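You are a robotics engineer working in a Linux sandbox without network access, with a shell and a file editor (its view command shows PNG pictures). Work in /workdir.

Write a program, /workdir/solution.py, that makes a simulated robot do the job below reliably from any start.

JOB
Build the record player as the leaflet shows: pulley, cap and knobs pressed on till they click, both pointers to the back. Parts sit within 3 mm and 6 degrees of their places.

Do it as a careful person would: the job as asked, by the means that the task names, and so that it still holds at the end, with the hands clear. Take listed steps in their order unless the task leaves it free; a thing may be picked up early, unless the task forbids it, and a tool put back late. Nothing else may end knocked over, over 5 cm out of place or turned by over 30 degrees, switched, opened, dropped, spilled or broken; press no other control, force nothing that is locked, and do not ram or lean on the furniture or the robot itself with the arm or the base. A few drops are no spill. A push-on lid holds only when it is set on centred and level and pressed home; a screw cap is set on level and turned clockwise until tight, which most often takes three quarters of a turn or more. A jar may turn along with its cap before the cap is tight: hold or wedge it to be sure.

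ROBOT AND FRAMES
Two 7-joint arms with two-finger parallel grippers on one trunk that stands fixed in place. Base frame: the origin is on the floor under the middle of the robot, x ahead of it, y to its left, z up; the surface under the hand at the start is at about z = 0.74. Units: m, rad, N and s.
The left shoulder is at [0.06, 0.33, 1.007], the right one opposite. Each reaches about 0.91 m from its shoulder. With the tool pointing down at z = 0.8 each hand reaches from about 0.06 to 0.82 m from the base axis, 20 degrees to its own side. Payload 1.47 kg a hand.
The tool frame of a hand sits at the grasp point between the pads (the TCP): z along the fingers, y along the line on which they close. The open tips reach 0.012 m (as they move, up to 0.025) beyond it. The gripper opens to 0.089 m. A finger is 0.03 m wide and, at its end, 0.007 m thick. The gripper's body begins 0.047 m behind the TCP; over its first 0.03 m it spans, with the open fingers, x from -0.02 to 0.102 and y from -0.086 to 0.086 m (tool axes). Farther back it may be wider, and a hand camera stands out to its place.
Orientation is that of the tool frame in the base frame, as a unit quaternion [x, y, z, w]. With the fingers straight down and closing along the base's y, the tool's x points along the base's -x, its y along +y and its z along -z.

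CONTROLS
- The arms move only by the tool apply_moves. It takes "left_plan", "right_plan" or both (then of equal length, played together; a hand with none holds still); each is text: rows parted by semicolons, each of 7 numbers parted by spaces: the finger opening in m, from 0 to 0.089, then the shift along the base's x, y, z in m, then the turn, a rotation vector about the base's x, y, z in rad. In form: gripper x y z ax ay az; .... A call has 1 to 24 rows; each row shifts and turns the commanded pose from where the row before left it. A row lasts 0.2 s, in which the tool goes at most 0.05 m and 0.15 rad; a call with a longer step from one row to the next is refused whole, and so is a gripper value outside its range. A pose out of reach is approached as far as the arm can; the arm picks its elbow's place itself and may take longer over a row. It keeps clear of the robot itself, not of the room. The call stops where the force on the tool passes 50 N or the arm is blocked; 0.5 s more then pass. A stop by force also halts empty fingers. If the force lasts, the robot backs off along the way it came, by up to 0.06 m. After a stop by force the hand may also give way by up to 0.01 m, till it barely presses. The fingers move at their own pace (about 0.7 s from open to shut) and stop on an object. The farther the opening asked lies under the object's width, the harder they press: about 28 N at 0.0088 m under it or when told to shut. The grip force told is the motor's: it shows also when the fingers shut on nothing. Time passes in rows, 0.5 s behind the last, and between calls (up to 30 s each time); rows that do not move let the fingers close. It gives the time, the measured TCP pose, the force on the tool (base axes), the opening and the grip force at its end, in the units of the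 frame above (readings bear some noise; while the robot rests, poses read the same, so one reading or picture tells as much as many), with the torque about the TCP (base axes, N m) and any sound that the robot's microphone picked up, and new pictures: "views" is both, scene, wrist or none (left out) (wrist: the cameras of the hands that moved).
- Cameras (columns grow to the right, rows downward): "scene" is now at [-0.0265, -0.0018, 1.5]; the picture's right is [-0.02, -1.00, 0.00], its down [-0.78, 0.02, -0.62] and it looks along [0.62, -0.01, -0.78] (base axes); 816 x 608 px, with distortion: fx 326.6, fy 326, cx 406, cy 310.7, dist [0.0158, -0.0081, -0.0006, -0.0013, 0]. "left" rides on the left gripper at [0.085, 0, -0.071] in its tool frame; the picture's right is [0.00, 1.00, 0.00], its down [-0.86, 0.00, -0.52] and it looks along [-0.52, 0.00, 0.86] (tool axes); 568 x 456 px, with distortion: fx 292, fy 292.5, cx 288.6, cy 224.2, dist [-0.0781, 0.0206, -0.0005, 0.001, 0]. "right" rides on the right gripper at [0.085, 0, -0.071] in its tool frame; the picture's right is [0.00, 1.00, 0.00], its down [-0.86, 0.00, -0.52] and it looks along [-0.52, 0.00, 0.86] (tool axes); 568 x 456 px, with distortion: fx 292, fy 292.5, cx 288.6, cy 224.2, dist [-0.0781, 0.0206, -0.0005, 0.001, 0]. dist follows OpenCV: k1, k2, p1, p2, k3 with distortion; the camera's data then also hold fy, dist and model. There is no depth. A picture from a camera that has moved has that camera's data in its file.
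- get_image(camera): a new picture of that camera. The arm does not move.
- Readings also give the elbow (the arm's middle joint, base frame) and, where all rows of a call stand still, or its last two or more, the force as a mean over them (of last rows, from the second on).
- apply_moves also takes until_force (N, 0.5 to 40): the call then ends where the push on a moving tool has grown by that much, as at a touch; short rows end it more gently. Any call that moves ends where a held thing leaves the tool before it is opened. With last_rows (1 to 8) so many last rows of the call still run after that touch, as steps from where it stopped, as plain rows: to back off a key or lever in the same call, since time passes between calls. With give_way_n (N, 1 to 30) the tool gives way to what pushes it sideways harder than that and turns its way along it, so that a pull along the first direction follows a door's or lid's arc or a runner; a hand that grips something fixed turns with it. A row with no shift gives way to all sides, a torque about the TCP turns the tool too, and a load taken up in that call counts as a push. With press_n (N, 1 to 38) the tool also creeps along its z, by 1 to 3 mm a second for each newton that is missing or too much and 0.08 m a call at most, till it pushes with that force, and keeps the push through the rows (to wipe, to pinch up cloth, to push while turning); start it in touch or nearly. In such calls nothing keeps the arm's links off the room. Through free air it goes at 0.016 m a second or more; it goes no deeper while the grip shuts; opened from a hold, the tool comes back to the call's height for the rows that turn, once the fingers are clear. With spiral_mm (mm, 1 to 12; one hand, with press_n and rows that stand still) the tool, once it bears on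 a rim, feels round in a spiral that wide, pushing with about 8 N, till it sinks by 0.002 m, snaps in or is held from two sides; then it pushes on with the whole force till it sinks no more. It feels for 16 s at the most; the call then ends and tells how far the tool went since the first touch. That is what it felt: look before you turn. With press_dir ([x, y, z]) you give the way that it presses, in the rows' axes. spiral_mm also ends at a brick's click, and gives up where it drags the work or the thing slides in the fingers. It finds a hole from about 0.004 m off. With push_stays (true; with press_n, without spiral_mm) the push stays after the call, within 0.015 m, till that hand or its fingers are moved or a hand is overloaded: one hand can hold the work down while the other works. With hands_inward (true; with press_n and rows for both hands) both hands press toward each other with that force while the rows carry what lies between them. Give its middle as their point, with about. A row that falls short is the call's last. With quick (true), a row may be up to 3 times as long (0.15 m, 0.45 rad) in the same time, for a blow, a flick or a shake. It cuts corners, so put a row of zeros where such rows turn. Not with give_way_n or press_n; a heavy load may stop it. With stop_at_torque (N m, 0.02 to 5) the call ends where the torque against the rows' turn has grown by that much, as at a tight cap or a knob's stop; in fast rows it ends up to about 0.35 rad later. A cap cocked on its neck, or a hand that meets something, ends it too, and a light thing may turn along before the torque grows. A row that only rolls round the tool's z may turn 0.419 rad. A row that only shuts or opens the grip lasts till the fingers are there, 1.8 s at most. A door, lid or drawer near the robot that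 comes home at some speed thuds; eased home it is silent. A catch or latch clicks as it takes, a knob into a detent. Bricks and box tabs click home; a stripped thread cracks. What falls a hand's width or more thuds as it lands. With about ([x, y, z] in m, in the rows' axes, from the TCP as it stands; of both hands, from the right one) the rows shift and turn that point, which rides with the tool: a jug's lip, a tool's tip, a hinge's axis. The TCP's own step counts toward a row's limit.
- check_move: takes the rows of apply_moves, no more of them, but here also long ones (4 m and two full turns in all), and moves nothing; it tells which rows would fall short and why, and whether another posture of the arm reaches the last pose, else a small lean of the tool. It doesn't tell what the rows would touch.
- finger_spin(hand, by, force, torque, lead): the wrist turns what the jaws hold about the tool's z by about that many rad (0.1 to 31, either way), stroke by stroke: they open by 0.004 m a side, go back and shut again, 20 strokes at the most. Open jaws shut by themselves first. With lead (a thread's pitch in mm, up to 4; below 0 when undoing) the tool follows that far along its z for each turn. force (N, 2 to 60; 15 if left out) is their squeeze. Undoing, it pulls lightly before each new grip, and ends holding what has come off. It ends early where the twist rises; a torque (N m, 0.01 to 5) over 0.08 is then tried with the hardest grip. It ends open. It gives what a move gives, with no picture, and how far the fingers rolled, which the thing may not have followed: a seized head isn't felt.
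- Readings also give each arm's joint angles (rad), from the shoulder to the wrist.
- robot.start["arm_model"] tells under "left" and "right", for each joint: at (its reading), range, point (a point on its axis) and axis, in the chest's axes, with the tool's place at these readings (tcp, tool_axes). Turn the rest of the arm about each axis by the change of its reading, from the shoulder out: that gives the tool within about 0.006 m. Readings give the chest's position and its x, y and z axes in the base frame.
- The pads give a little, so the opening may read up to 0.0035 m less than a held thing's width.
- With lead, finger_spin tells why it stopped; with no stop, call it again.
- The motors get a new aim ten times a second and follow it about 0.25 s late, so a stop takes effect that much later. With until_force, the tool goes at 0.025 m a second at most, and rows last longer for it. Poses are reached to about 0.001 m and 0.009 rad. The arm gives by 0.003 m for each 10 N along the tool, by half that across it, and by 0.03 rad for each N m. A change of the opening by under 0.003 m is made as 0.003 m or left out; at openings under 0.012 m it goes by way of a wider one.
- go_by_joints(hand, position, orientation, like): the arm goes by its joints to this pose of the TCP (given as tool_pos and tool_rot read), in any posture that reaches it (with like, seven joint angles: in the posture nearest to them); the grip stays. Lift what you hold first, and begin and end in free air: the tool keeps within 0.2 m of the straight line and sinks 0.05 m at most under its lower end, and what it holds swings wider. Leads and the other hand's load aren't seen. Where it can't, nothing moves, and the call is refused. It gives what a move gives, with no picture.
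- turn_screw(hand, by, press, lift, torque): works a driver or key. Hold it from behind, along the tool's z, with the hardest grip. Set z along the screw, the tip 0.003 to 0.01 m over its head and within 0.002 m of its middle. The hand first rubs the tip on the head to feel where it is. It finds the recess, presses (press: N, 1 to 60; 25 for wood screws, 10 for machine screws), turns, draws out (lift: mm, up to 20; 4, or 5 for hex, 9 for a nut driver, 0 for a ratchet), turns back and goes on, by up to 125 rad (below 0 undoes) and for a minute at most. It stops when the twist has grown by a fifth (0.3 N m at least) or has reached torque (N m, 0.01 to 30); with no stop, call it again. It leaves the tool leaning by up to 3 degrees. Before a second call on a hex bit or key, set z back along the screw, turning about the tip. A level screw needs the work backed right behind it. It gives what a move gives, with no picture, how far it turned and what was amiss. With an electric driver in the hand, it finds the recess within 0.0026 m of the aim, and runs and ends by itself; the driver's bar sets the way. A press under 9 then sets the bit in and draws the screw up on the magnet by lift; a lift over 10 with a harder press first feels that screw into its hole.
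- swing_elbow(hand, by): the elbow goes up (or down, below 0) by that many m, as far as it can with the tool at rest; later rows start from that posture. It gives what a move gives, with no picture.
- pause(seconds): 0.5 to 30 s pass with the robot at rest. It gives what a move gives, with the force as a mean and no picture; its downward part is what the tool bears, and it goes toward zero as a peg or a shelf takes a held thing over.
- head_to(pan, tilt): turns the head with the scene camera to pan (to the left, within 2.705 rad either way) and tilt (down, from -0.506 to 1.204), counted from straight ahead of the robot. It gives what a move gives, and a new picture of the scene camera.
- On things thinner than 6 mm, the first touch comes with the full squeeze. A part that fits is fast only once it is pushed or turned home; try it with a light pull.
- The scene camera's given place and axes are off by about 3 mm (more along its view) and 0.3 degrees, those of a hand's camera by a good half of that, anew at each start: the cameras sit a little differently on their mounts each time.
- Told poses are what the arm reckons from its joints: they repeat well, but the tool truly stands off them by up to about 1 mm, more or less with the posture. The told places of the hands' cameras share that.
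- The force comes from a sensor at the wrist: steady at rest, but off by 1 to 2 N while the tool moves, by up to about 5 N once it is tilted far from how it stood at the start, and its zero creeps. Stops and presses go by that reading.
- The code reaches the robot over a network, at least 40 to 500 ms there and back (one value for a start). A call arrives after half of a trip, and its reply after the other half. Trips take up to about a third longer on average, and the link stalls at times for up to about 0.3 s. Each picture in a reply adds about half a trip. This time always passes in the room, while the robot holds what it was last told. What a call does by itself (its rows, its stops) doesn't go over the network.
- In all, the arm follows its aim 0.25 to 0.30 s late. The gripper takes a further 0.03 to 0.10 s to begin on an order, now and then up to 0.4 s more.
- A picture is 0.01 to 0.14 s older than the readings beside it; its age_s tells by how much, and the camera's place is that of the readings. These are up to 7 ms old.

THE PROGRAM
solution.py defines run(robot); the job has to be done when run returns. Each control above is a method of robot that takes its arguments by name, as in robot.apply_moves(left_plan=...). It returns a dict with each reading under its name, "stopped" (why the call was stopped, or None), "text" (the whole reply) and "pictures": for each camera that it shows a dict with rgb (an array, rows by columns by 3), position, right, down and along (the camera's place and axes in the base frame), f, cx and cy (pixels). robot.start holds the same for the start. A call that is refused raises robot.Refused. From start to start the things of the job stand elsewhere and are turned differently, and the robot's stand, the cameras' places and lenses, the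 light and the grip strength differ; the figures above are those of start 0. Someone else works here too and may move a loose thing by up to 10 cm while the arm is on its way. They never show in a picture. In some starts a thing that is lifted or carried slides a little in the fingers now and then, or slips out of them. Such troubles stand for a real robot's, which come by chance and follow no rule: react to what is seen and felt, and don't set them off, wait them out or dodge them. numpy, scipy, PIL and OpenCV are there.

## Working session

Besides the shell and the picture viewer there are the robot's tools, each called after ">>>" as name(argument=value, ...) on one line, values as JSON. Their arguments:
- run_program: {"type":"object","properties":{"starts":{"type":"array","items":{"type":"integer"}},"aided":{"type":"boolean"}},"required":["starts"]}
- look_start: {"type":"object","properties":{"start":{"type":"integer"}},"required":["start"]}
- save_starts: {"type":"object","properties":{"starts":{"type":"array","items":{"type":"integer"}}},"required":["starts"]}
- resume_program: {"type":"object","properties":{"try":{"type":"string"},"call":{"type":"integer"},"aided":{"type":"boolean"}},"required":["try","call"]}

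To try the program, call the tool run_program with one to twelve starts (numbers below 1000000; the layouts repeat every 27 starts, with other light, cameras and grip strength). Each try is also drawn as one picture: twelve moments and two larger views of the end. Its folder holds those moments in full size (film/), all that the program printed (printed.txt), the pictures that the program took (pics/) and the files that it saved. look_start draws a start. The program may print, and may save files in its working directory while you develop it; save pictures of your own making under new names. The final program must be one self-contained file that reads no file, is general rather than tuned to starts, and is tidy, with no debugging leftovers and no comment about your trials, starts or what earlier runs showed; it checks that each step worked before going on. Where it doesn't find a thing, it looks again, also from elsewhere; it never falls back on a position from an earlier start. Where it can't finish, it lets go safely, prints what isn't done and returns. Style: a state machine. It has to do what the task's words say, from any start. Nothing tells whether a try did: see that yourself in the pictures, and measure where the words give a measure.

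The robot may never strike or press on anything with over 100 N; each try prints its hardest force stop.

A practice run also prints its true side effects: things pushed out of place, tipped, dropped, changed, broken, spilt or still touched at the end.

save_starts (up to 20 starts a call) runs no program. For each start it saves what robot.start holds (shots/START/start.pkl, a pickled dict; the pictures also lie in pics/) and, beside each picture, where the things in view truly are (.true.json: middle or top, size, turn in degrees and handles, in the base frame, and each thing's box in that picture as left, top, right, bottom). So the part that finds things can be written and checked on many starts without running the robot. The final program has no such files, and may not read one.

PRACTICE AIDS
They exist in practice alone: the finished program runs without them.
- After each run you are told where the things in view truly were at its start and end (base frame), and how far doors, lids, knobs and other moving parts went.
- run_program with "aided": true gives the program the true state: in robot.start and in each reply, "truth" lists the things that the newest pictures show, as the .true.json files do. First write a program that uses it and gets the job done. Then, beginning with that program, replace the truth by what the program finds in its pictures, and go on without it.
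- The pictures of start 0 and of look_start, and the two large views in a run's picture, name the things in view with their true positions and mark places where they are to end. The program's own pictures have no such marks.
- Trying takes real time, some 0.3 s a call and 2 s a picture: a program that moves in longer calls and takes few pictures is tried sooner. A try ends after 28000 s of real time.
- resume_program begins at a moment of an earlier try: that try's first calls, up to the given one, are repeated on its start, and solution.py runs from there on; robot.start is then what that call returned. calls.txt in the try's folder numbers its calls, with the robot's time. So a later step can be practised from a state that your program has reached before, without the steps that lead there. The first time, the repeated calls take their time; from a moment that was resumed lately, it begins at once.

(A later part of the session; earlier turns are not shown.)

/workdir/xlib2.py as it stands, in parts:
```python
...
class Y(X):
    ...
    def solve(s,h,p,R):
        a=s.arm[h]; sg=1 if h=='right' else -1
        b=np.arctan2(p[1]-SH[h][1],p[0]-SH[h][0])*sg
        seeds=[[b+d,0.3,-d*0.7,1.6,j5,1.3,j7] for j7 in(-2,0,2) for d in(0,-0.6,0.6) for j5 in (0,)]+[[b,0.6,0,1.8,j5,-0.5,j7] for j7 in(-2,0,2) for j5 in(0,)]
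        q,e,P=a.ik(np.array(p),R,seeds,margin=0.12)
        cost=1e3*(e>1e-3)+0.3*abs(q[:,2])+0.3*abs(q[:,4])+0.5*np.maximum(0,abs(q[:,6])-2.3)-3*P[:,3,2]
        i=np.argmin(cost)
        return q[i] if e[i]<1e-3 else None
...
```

View /workdir/v/a.png

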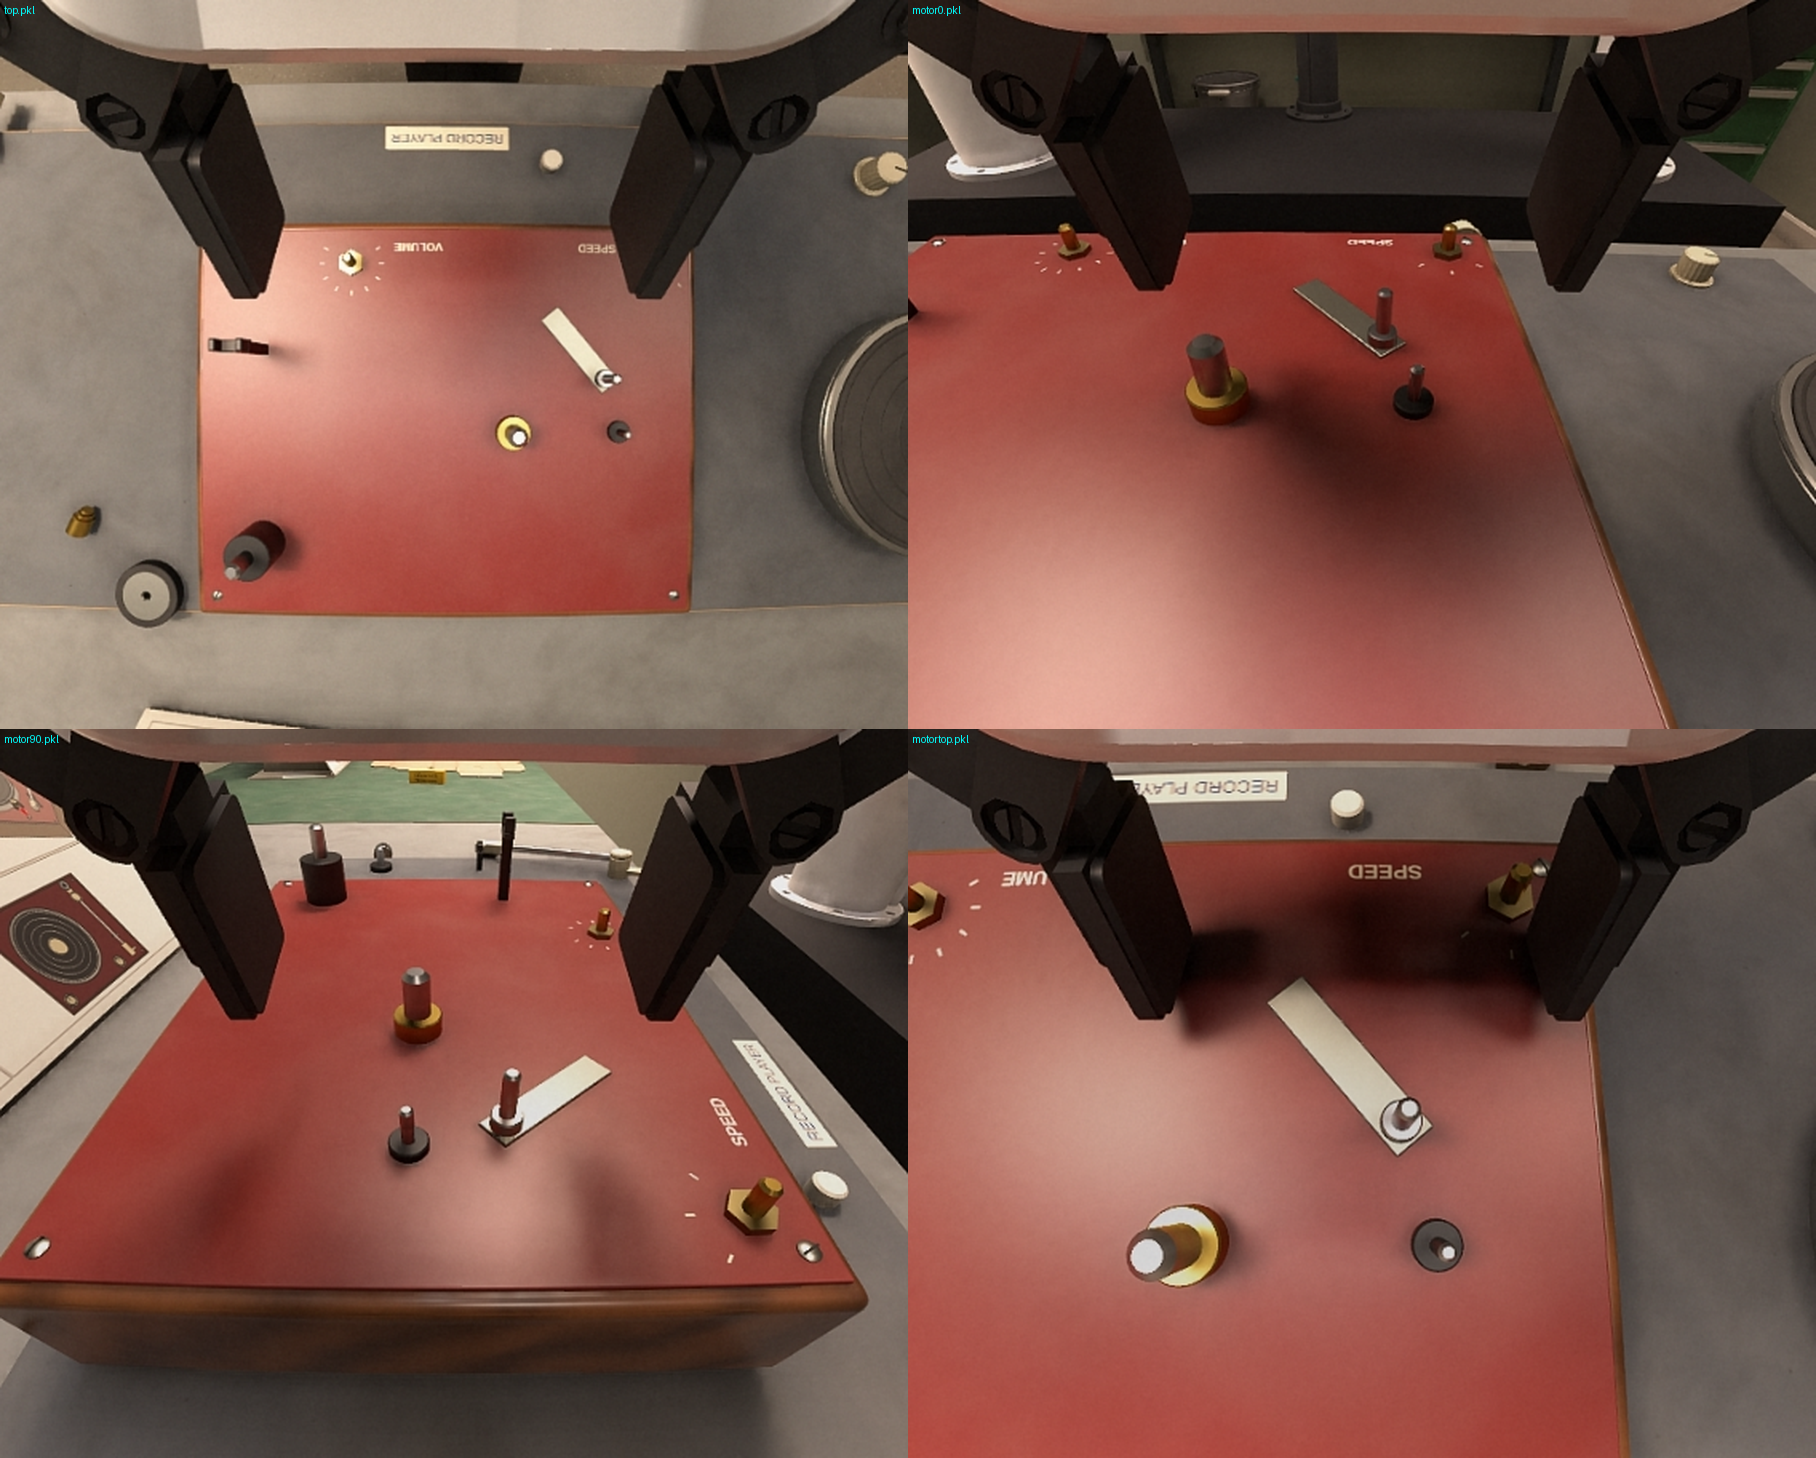

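View /workdir/v/b.png

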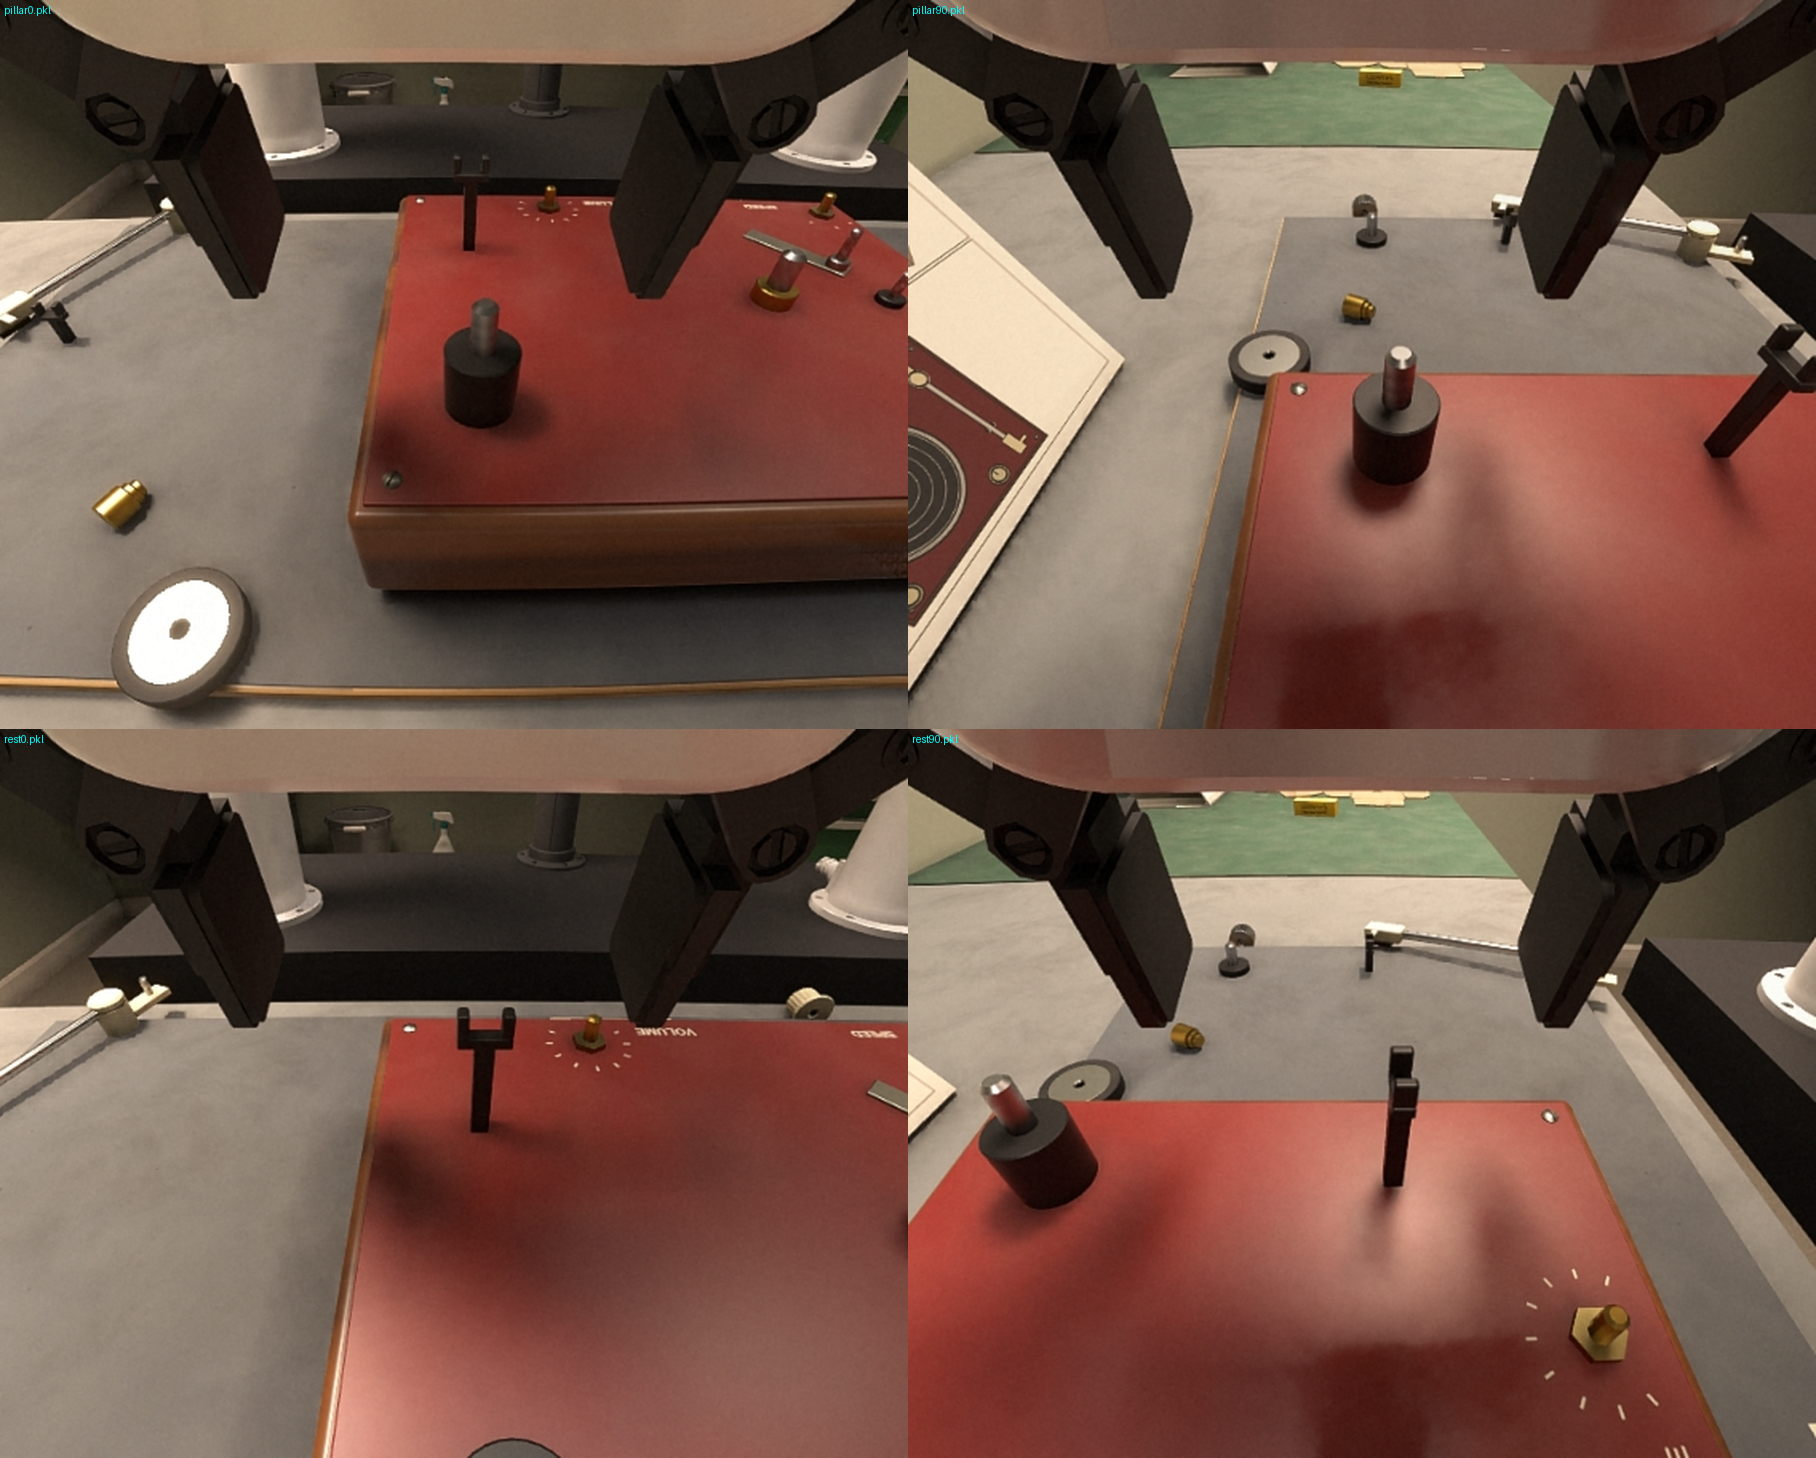

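View /workdir/v/c.png

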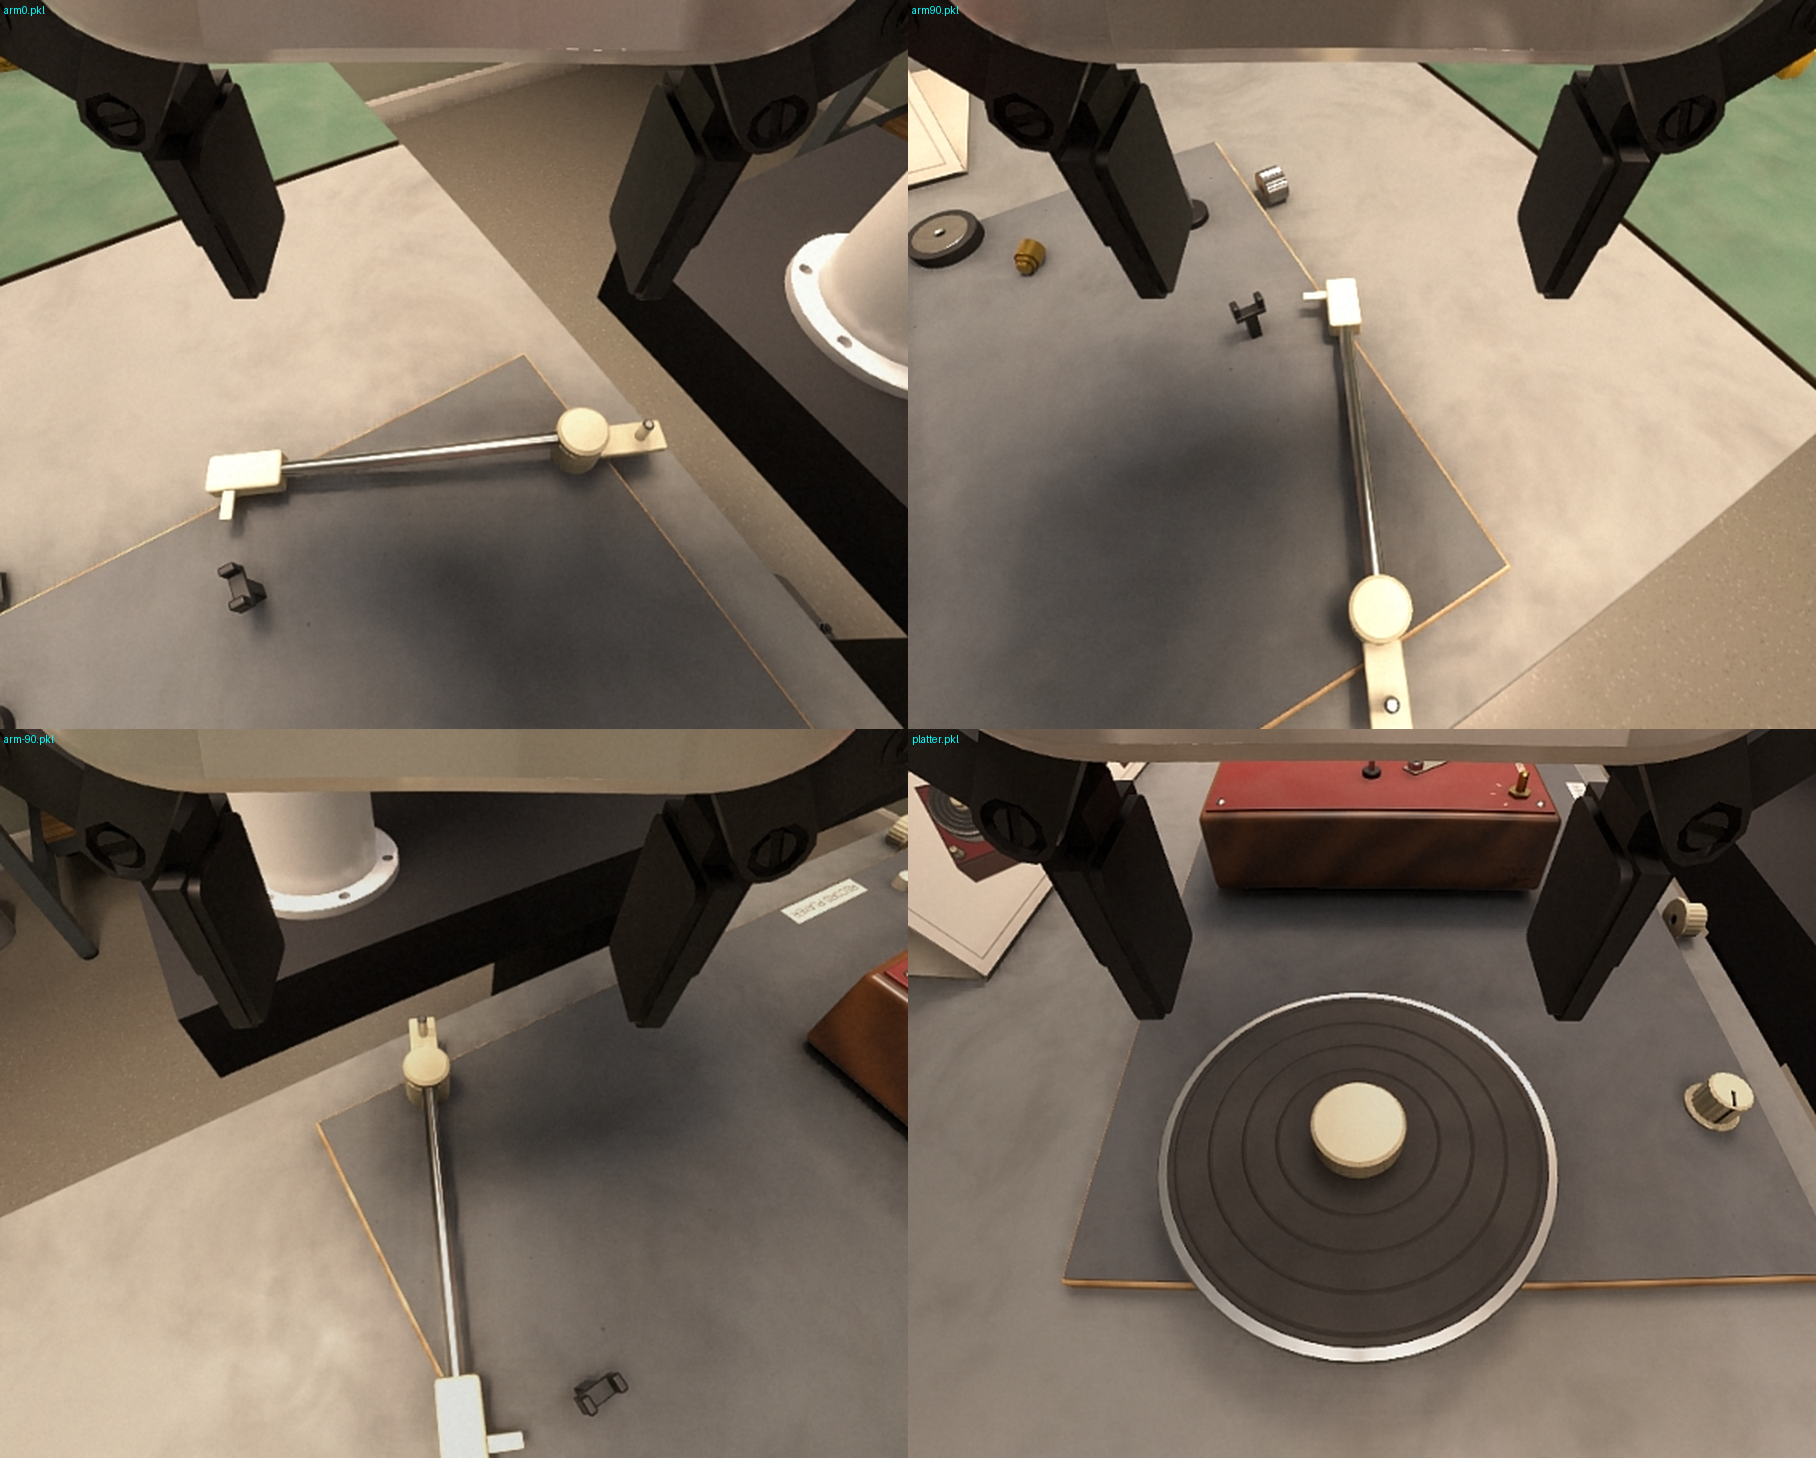

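View /workdir/v/d.png

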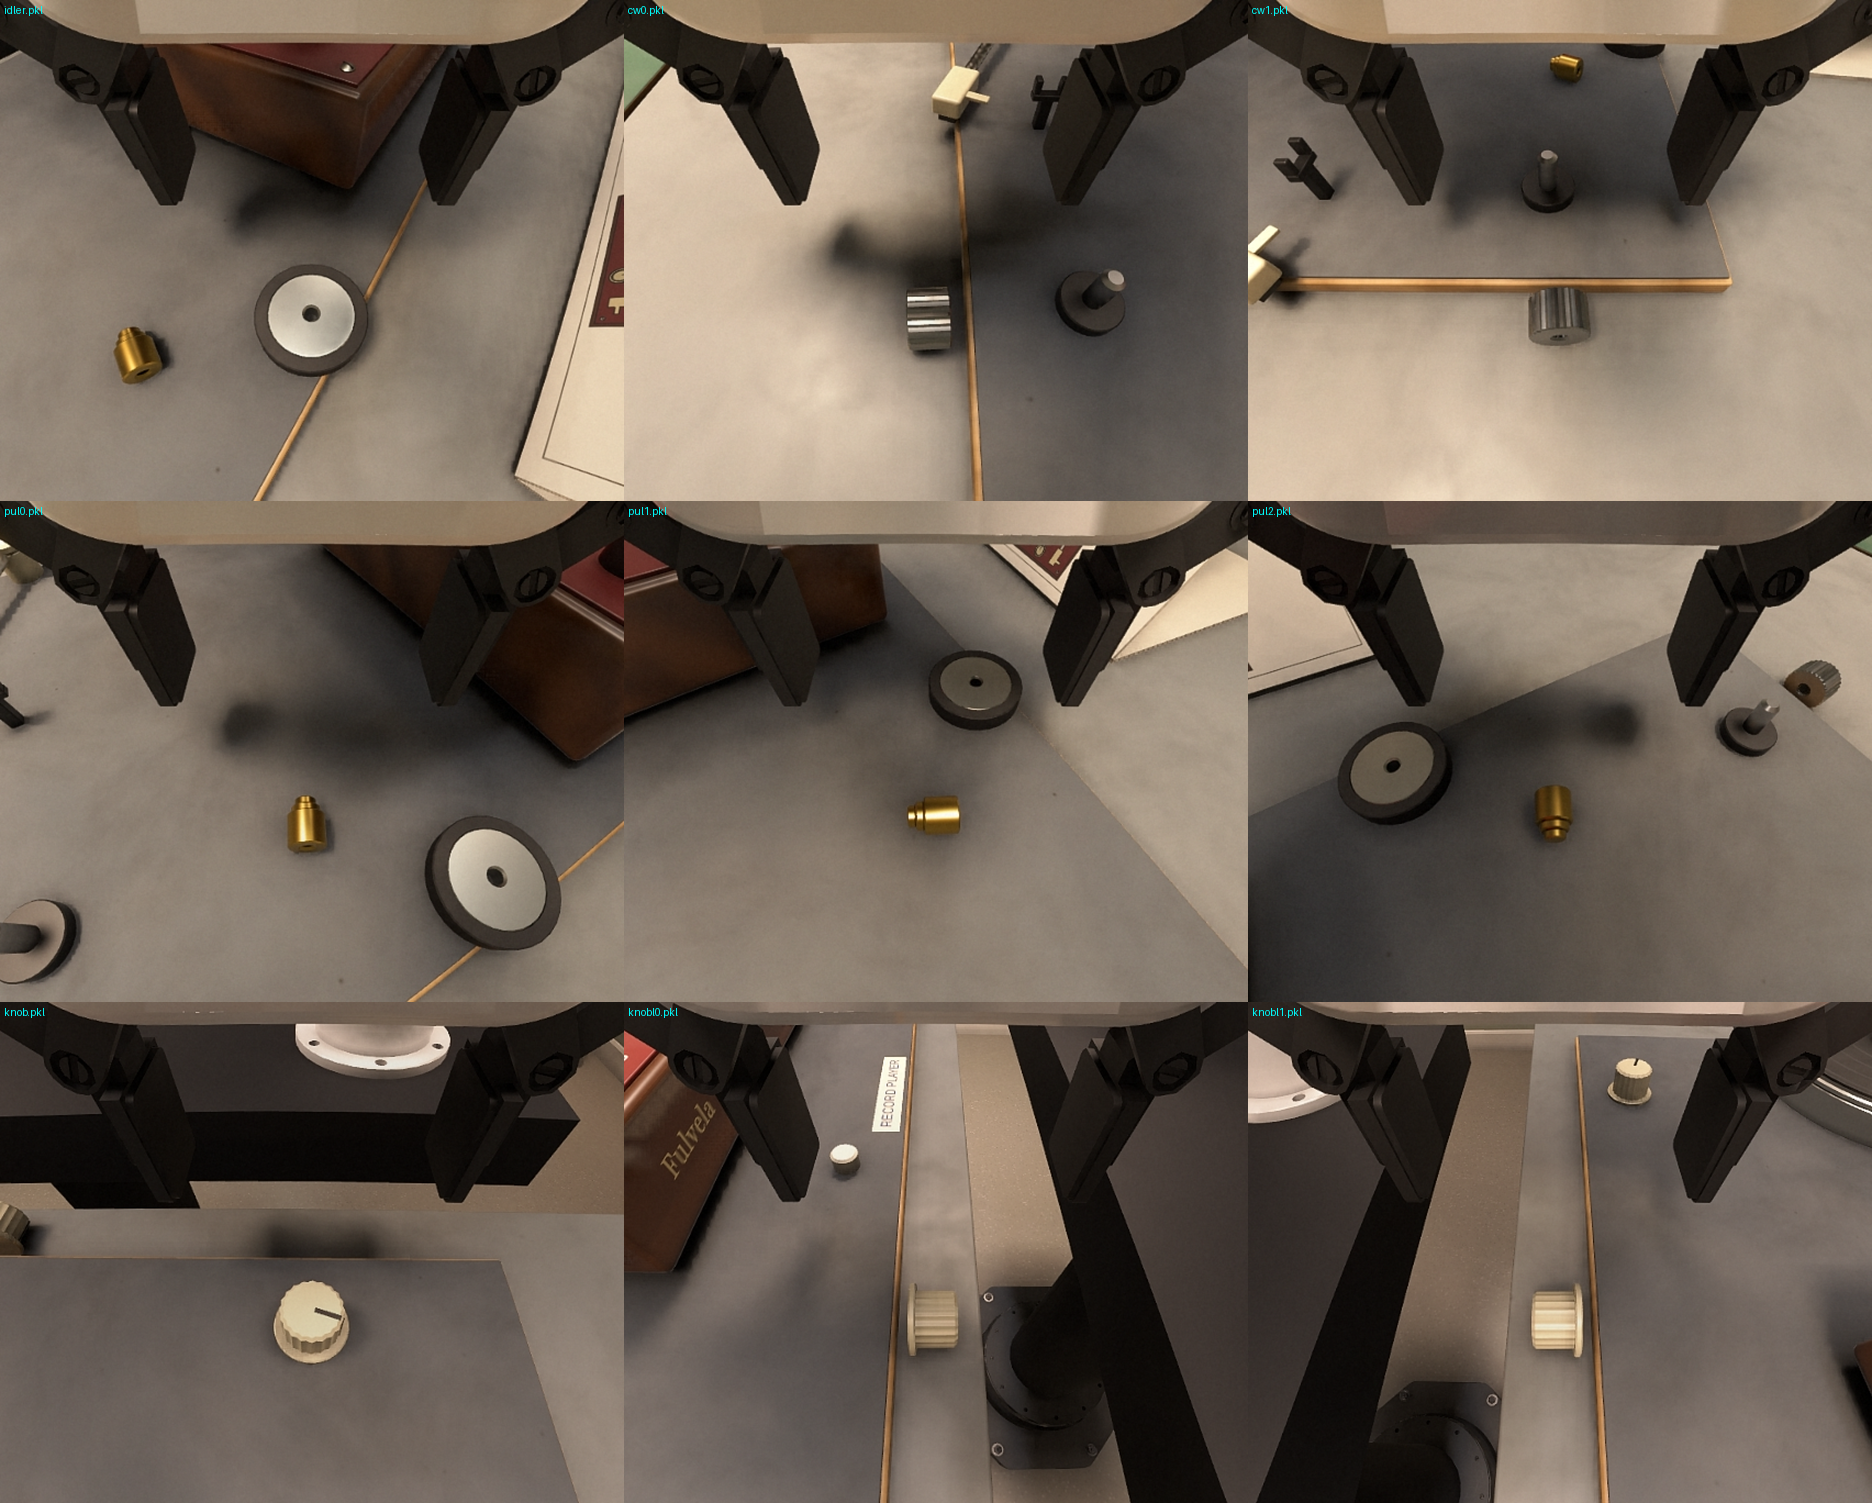

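```bash
cd /workdir; cat > vt.py <<'E'
import numpy as np,pickle,cv2
np.set_printoptions(precision=4,suppress=True,linewidth=160)
def load(f): return pickle.load(open(f,'rb'))
def KD(p): return np.array([[p['f'],0,p['cx']],[0,p['fy'],p['cy']],[0,0,1]]),np.array(p['dist'],float)
def RC(p): return np.array([p['right'],p['down'],p['along']]).T,np.array(p['position'])
def ray(p,uv):
    K,D=KD(p);R,c=RC(p)
    x=cv2.undistortPointsIter(np.array(uv,float).reshape(-1,1,2),K,D,None,None,(3,50,1e-10))[0,0]
    d=R@np.array([x[0],x[1],1]); return c,d/np.linalg.norm(d)
def tri(obs):
    A=np.zeros((3,3));b=np.zeros(3);rs=[]
    for p,uv in obs:
        c,d=ray(p,uv);M=np.eye(3)-np.outer(d,d);A+=M;b+=M@c;rs.append((M,c))
    x=np.linalg.solve(A,b); return x,[round(1e3*np.linalg.norm(M@(x-c)),1) for M,c in rs]
def proj(p,X):
    K,D=KD(p);R,c=RC(p)
    return cv2.projectPoints(((np.array(X,float).reshape(-1,3)-c)@R),np.zeros(3),np.zeros(3),K,D)[0][:,0]
def onz(p,uv,z):
    c,d=ray(p,uv); return c+d*(z-c[2])/d[2]
def ortho(p,o,ex,ey,nx,ny):
    g=np.array(o)+np.arange(nx)[None,:,None]*np.array(ex)+np.arange(ny)[:,None,None]*np.array(ey)
    uv=proj(p,g).reshape(ny,nx,2).astype(np.float32)
    return cv2.remap(p['rgb'],uv[...,0],uv[...,1],cv2.INTER_CUBIC)
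E
python3 - <<'E'
from vt import *
R='runs/005_start23/'
def o(n,x,y,cell=(0,0)):
    x=(x-cell[0]*908+.5)/1.6-.5;y=(y-cell[1]*729+.5)/1.6-.5
    return load(R+n+'.pkl'),(567-x,455-y)
C=np.array([0.477,-0.025,0])
def show(n,obs):
    x,r=tri(obs);print(n,x-C,r)
show('motor top',[o('top',628,435),o('motor0',1417,368,(1,0)),o('motor90',406,1110,(0,1)),o('motortop',1448,1252,(1,1))])
show('idler top',[o('top',617,379),o('motor0',1385,291,(1,0)),o('motor90',512,1073,(0,1)),o('motortop',1410,1107,(1,1))])
show('spindle top',[o('top',518,437),o('motor0',1205,341,(1,0)),o('motor90',415,972,(0,1)),o('motortop',1146,1256,(1,1))])
show('speed top',[o('motor0',1451,226,(1,0)),o('motor90',771,1186,(0,1)),o('motortop',1522,870,(1,1))])
show('vol top',[o('top',348,256),o('rest0',593,1017,(0,1)),o('rest90',1617,1314,(1,1))])
show('pillar top',[o('top',231,573),o('pillar0',485,303),o('pillar90',1401,353,(1,0)),o('rest90',996,1083,(1,1))])
show('screw br',[o('top',217,595),o('pillar0',392,479),o('pillar90',1299,389,(1,0))])
show('screw fr',[o('rest0',409,1028,(0,1)),o('pillar0',420,201),o('rest90',1549,1116,(1,1))])
show('screw bl',[o('top',673,595),o('motor90',36,1247,(0,1))])
show('strap',[o('top',557,309),o('motor0',1312,279,(1,0)),o('motor90',611,1071,(0,1)),o('motortop',1301,978,(1,1))])
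show('strap',[o('top',542,321),o('motor0',1293,291,(1,0)),o('motor90',586,1056,(0,1)),o('motortop',1269,1002,(1,1))])
show('fork r',[o('rest0',463,1011,(0,1)),o('rest90',1401,1048,(1,1)),o('pillar0',457,157)])
show('fork l',[o('rest0',509,1011,(0,1)),o('rest90',1406,1082,(1,1)),o('pillar0',485,157)])
E
```

```text
motor top [0.0036 0.093  0.827 ] [np.float64(2.7), np.float64(0.4), np.float64(1.7), np.float64(1.3)]
idler top [-0.0244  0.0852  0.8331] [np.float64(2.5), np.float64(0.6), np.float64(1.4), np.float64(1.4)]
spindle top [0.0034 0.0363 0.8357] [np.float64(2.4), np.float64(0.4), np.float64(1.4), np.float64(1.1)]
speed top [-0.0863  0.1157  0.8241] [np.float64(0.6), np.float64(0.3), np.float64(0.4)]
vol top [-0.0843 -0.0515  0.8226] [np.float64(3.2), np.float64(1.2), np.float64(2.1)]
pillar top [ 0.0659 -0.0991  0.8492] [np.float64(2.6), np.float64(0.4), np.float64(1.5), np.float64(2.6)]
screw br [ 0.0967 -0.1241  0.8109] [np.float64(1.5), np.float64(0.8), np.float64(0.8)]
screw fr [-0.0943 -0.1253  0.8097] [np.float64(0.8), np.float64(1.3), np.float64(0.8)]
screw bl [0.0947 0.1255 0.8116] [np.float64(1.7), np.float64(1.7)]
strap [-0.0614  0.0604  0.8134] [np.float64(2.8), np.float64(1.5), np.float64(2.2), np.float64(1.2)]
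strap [-0.0549  0.0526  0.8127] [np.float64(2.6), np.float64(1.1), np.float64(2.0), np.float64(1.4)]
fork r [-0.0381 -0.1052  0.8545] [np.float64(0.8), np.float64(0.8), np.float64(1.4)]
fork l [-0.0383 -0.093   0.8544] [np.float64(0.8), np.float64(0.7), np.float64(1.3)]
```

```bash
cd /workdir; cat > crop.py <<'E'
from vt import *
from PIL import Image, ImageDraw
def side(p,X,w=0.05,h=0.05,res=0.0001,z0=None,axis=(0,0,1)):
    """picture rectified onto the plane through X that holds the axis and faces the camera; mm ticks"""
    R,c=RC(p);X=np.array(X,float);a=np.array(axis,float);a/=np.linalg.norm(a)
    e=np.cross(a,c-X);e/=np.linalg.norm(e)
    nx,ny=int(w/res),int(h/res)
    im=ortho(p,X-e*w/2+a*h*0.7,e*res,-a*res,nx,ny)
    im=(255*(im/255.)**0.7).astype(np.uint8)
    im=Image.fromarray(im);d=ImageDraw.Draw(im)
    for k in range(-100,100):
        y=(h*0.7-k*1e-3)/res; x=(w/2+k*1e-3)/res; L=14 if k%5==0 else 6
        d.line([0,y,L,y],fill=(0,255,0)); d.line([x,ny,x,ny-L],fill=(0,255,0))
        if k%5==0: d.text((16,y-5),str(k),fill=(0,255,0)); d.text((x-4,ny-26),str(k),fill=(0,255,0))
    return im
def grid(ims,out,cols=3):
    w=max(i.width for i in ims);h=max(i.height for i in ims);rows=(len(ims)+cols-1)//cols
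    W=Image.new('RGB',(w*cols,h*rows))
    for k,im in enumerate(ims): W.paste(im,((k%cols)*w,(k//cols)*h))
    W.save(out)
E
python3 - <<'E'
from crop import *
R='runs/005_start23/'
C=np.array([0.477,-0.025,0.811])
L=lambda n:load(R+n+'.pkl')
ims=[side(L('motor0'),C+[0.0036,0.093,0],.04,.04,.00008),side(L('motor0'),C+[-0.0244,0.0852,0],.04,.04,.00008),side(L('motor0'),C+[0.0034,0.0363,0],.04,.04,.00008),
side(L('speed90'),C+[-0.0863,0.1157,0],.04,.04,.00008),side(L('pillar0'),C+[0.0659,-0.0991,0.012],.05,.05,.0001),side(L('rest0'),C+[-0.038,-0.099,0.015],.05,.05,.0001),
side(L('pul1'),[0.551,-0.273,0.757],.04,.04,.00008,axis=(np.cos(2.65),np.sin(2.65),0)),side(L('cw0'),[0.547,-0.429,0.75],.04,.04,.00008,axis=(0,1,0)),side(L('knobl0'),[0.263,0.128,0.751],.04,.04,.00008,axis=(-1,0,0)),
side(L('cap'),[0.308,0.045,0.751],.04,.04,.00008),side(L('knob'),[0.309,0.28,0.751],.04,.04,.00008),side(L('idler'),[0.601,-0.227,0.751],.06,.06,.00012)]
grid(ims,'v/a.png',4)
E
```

```text
(no output)
```

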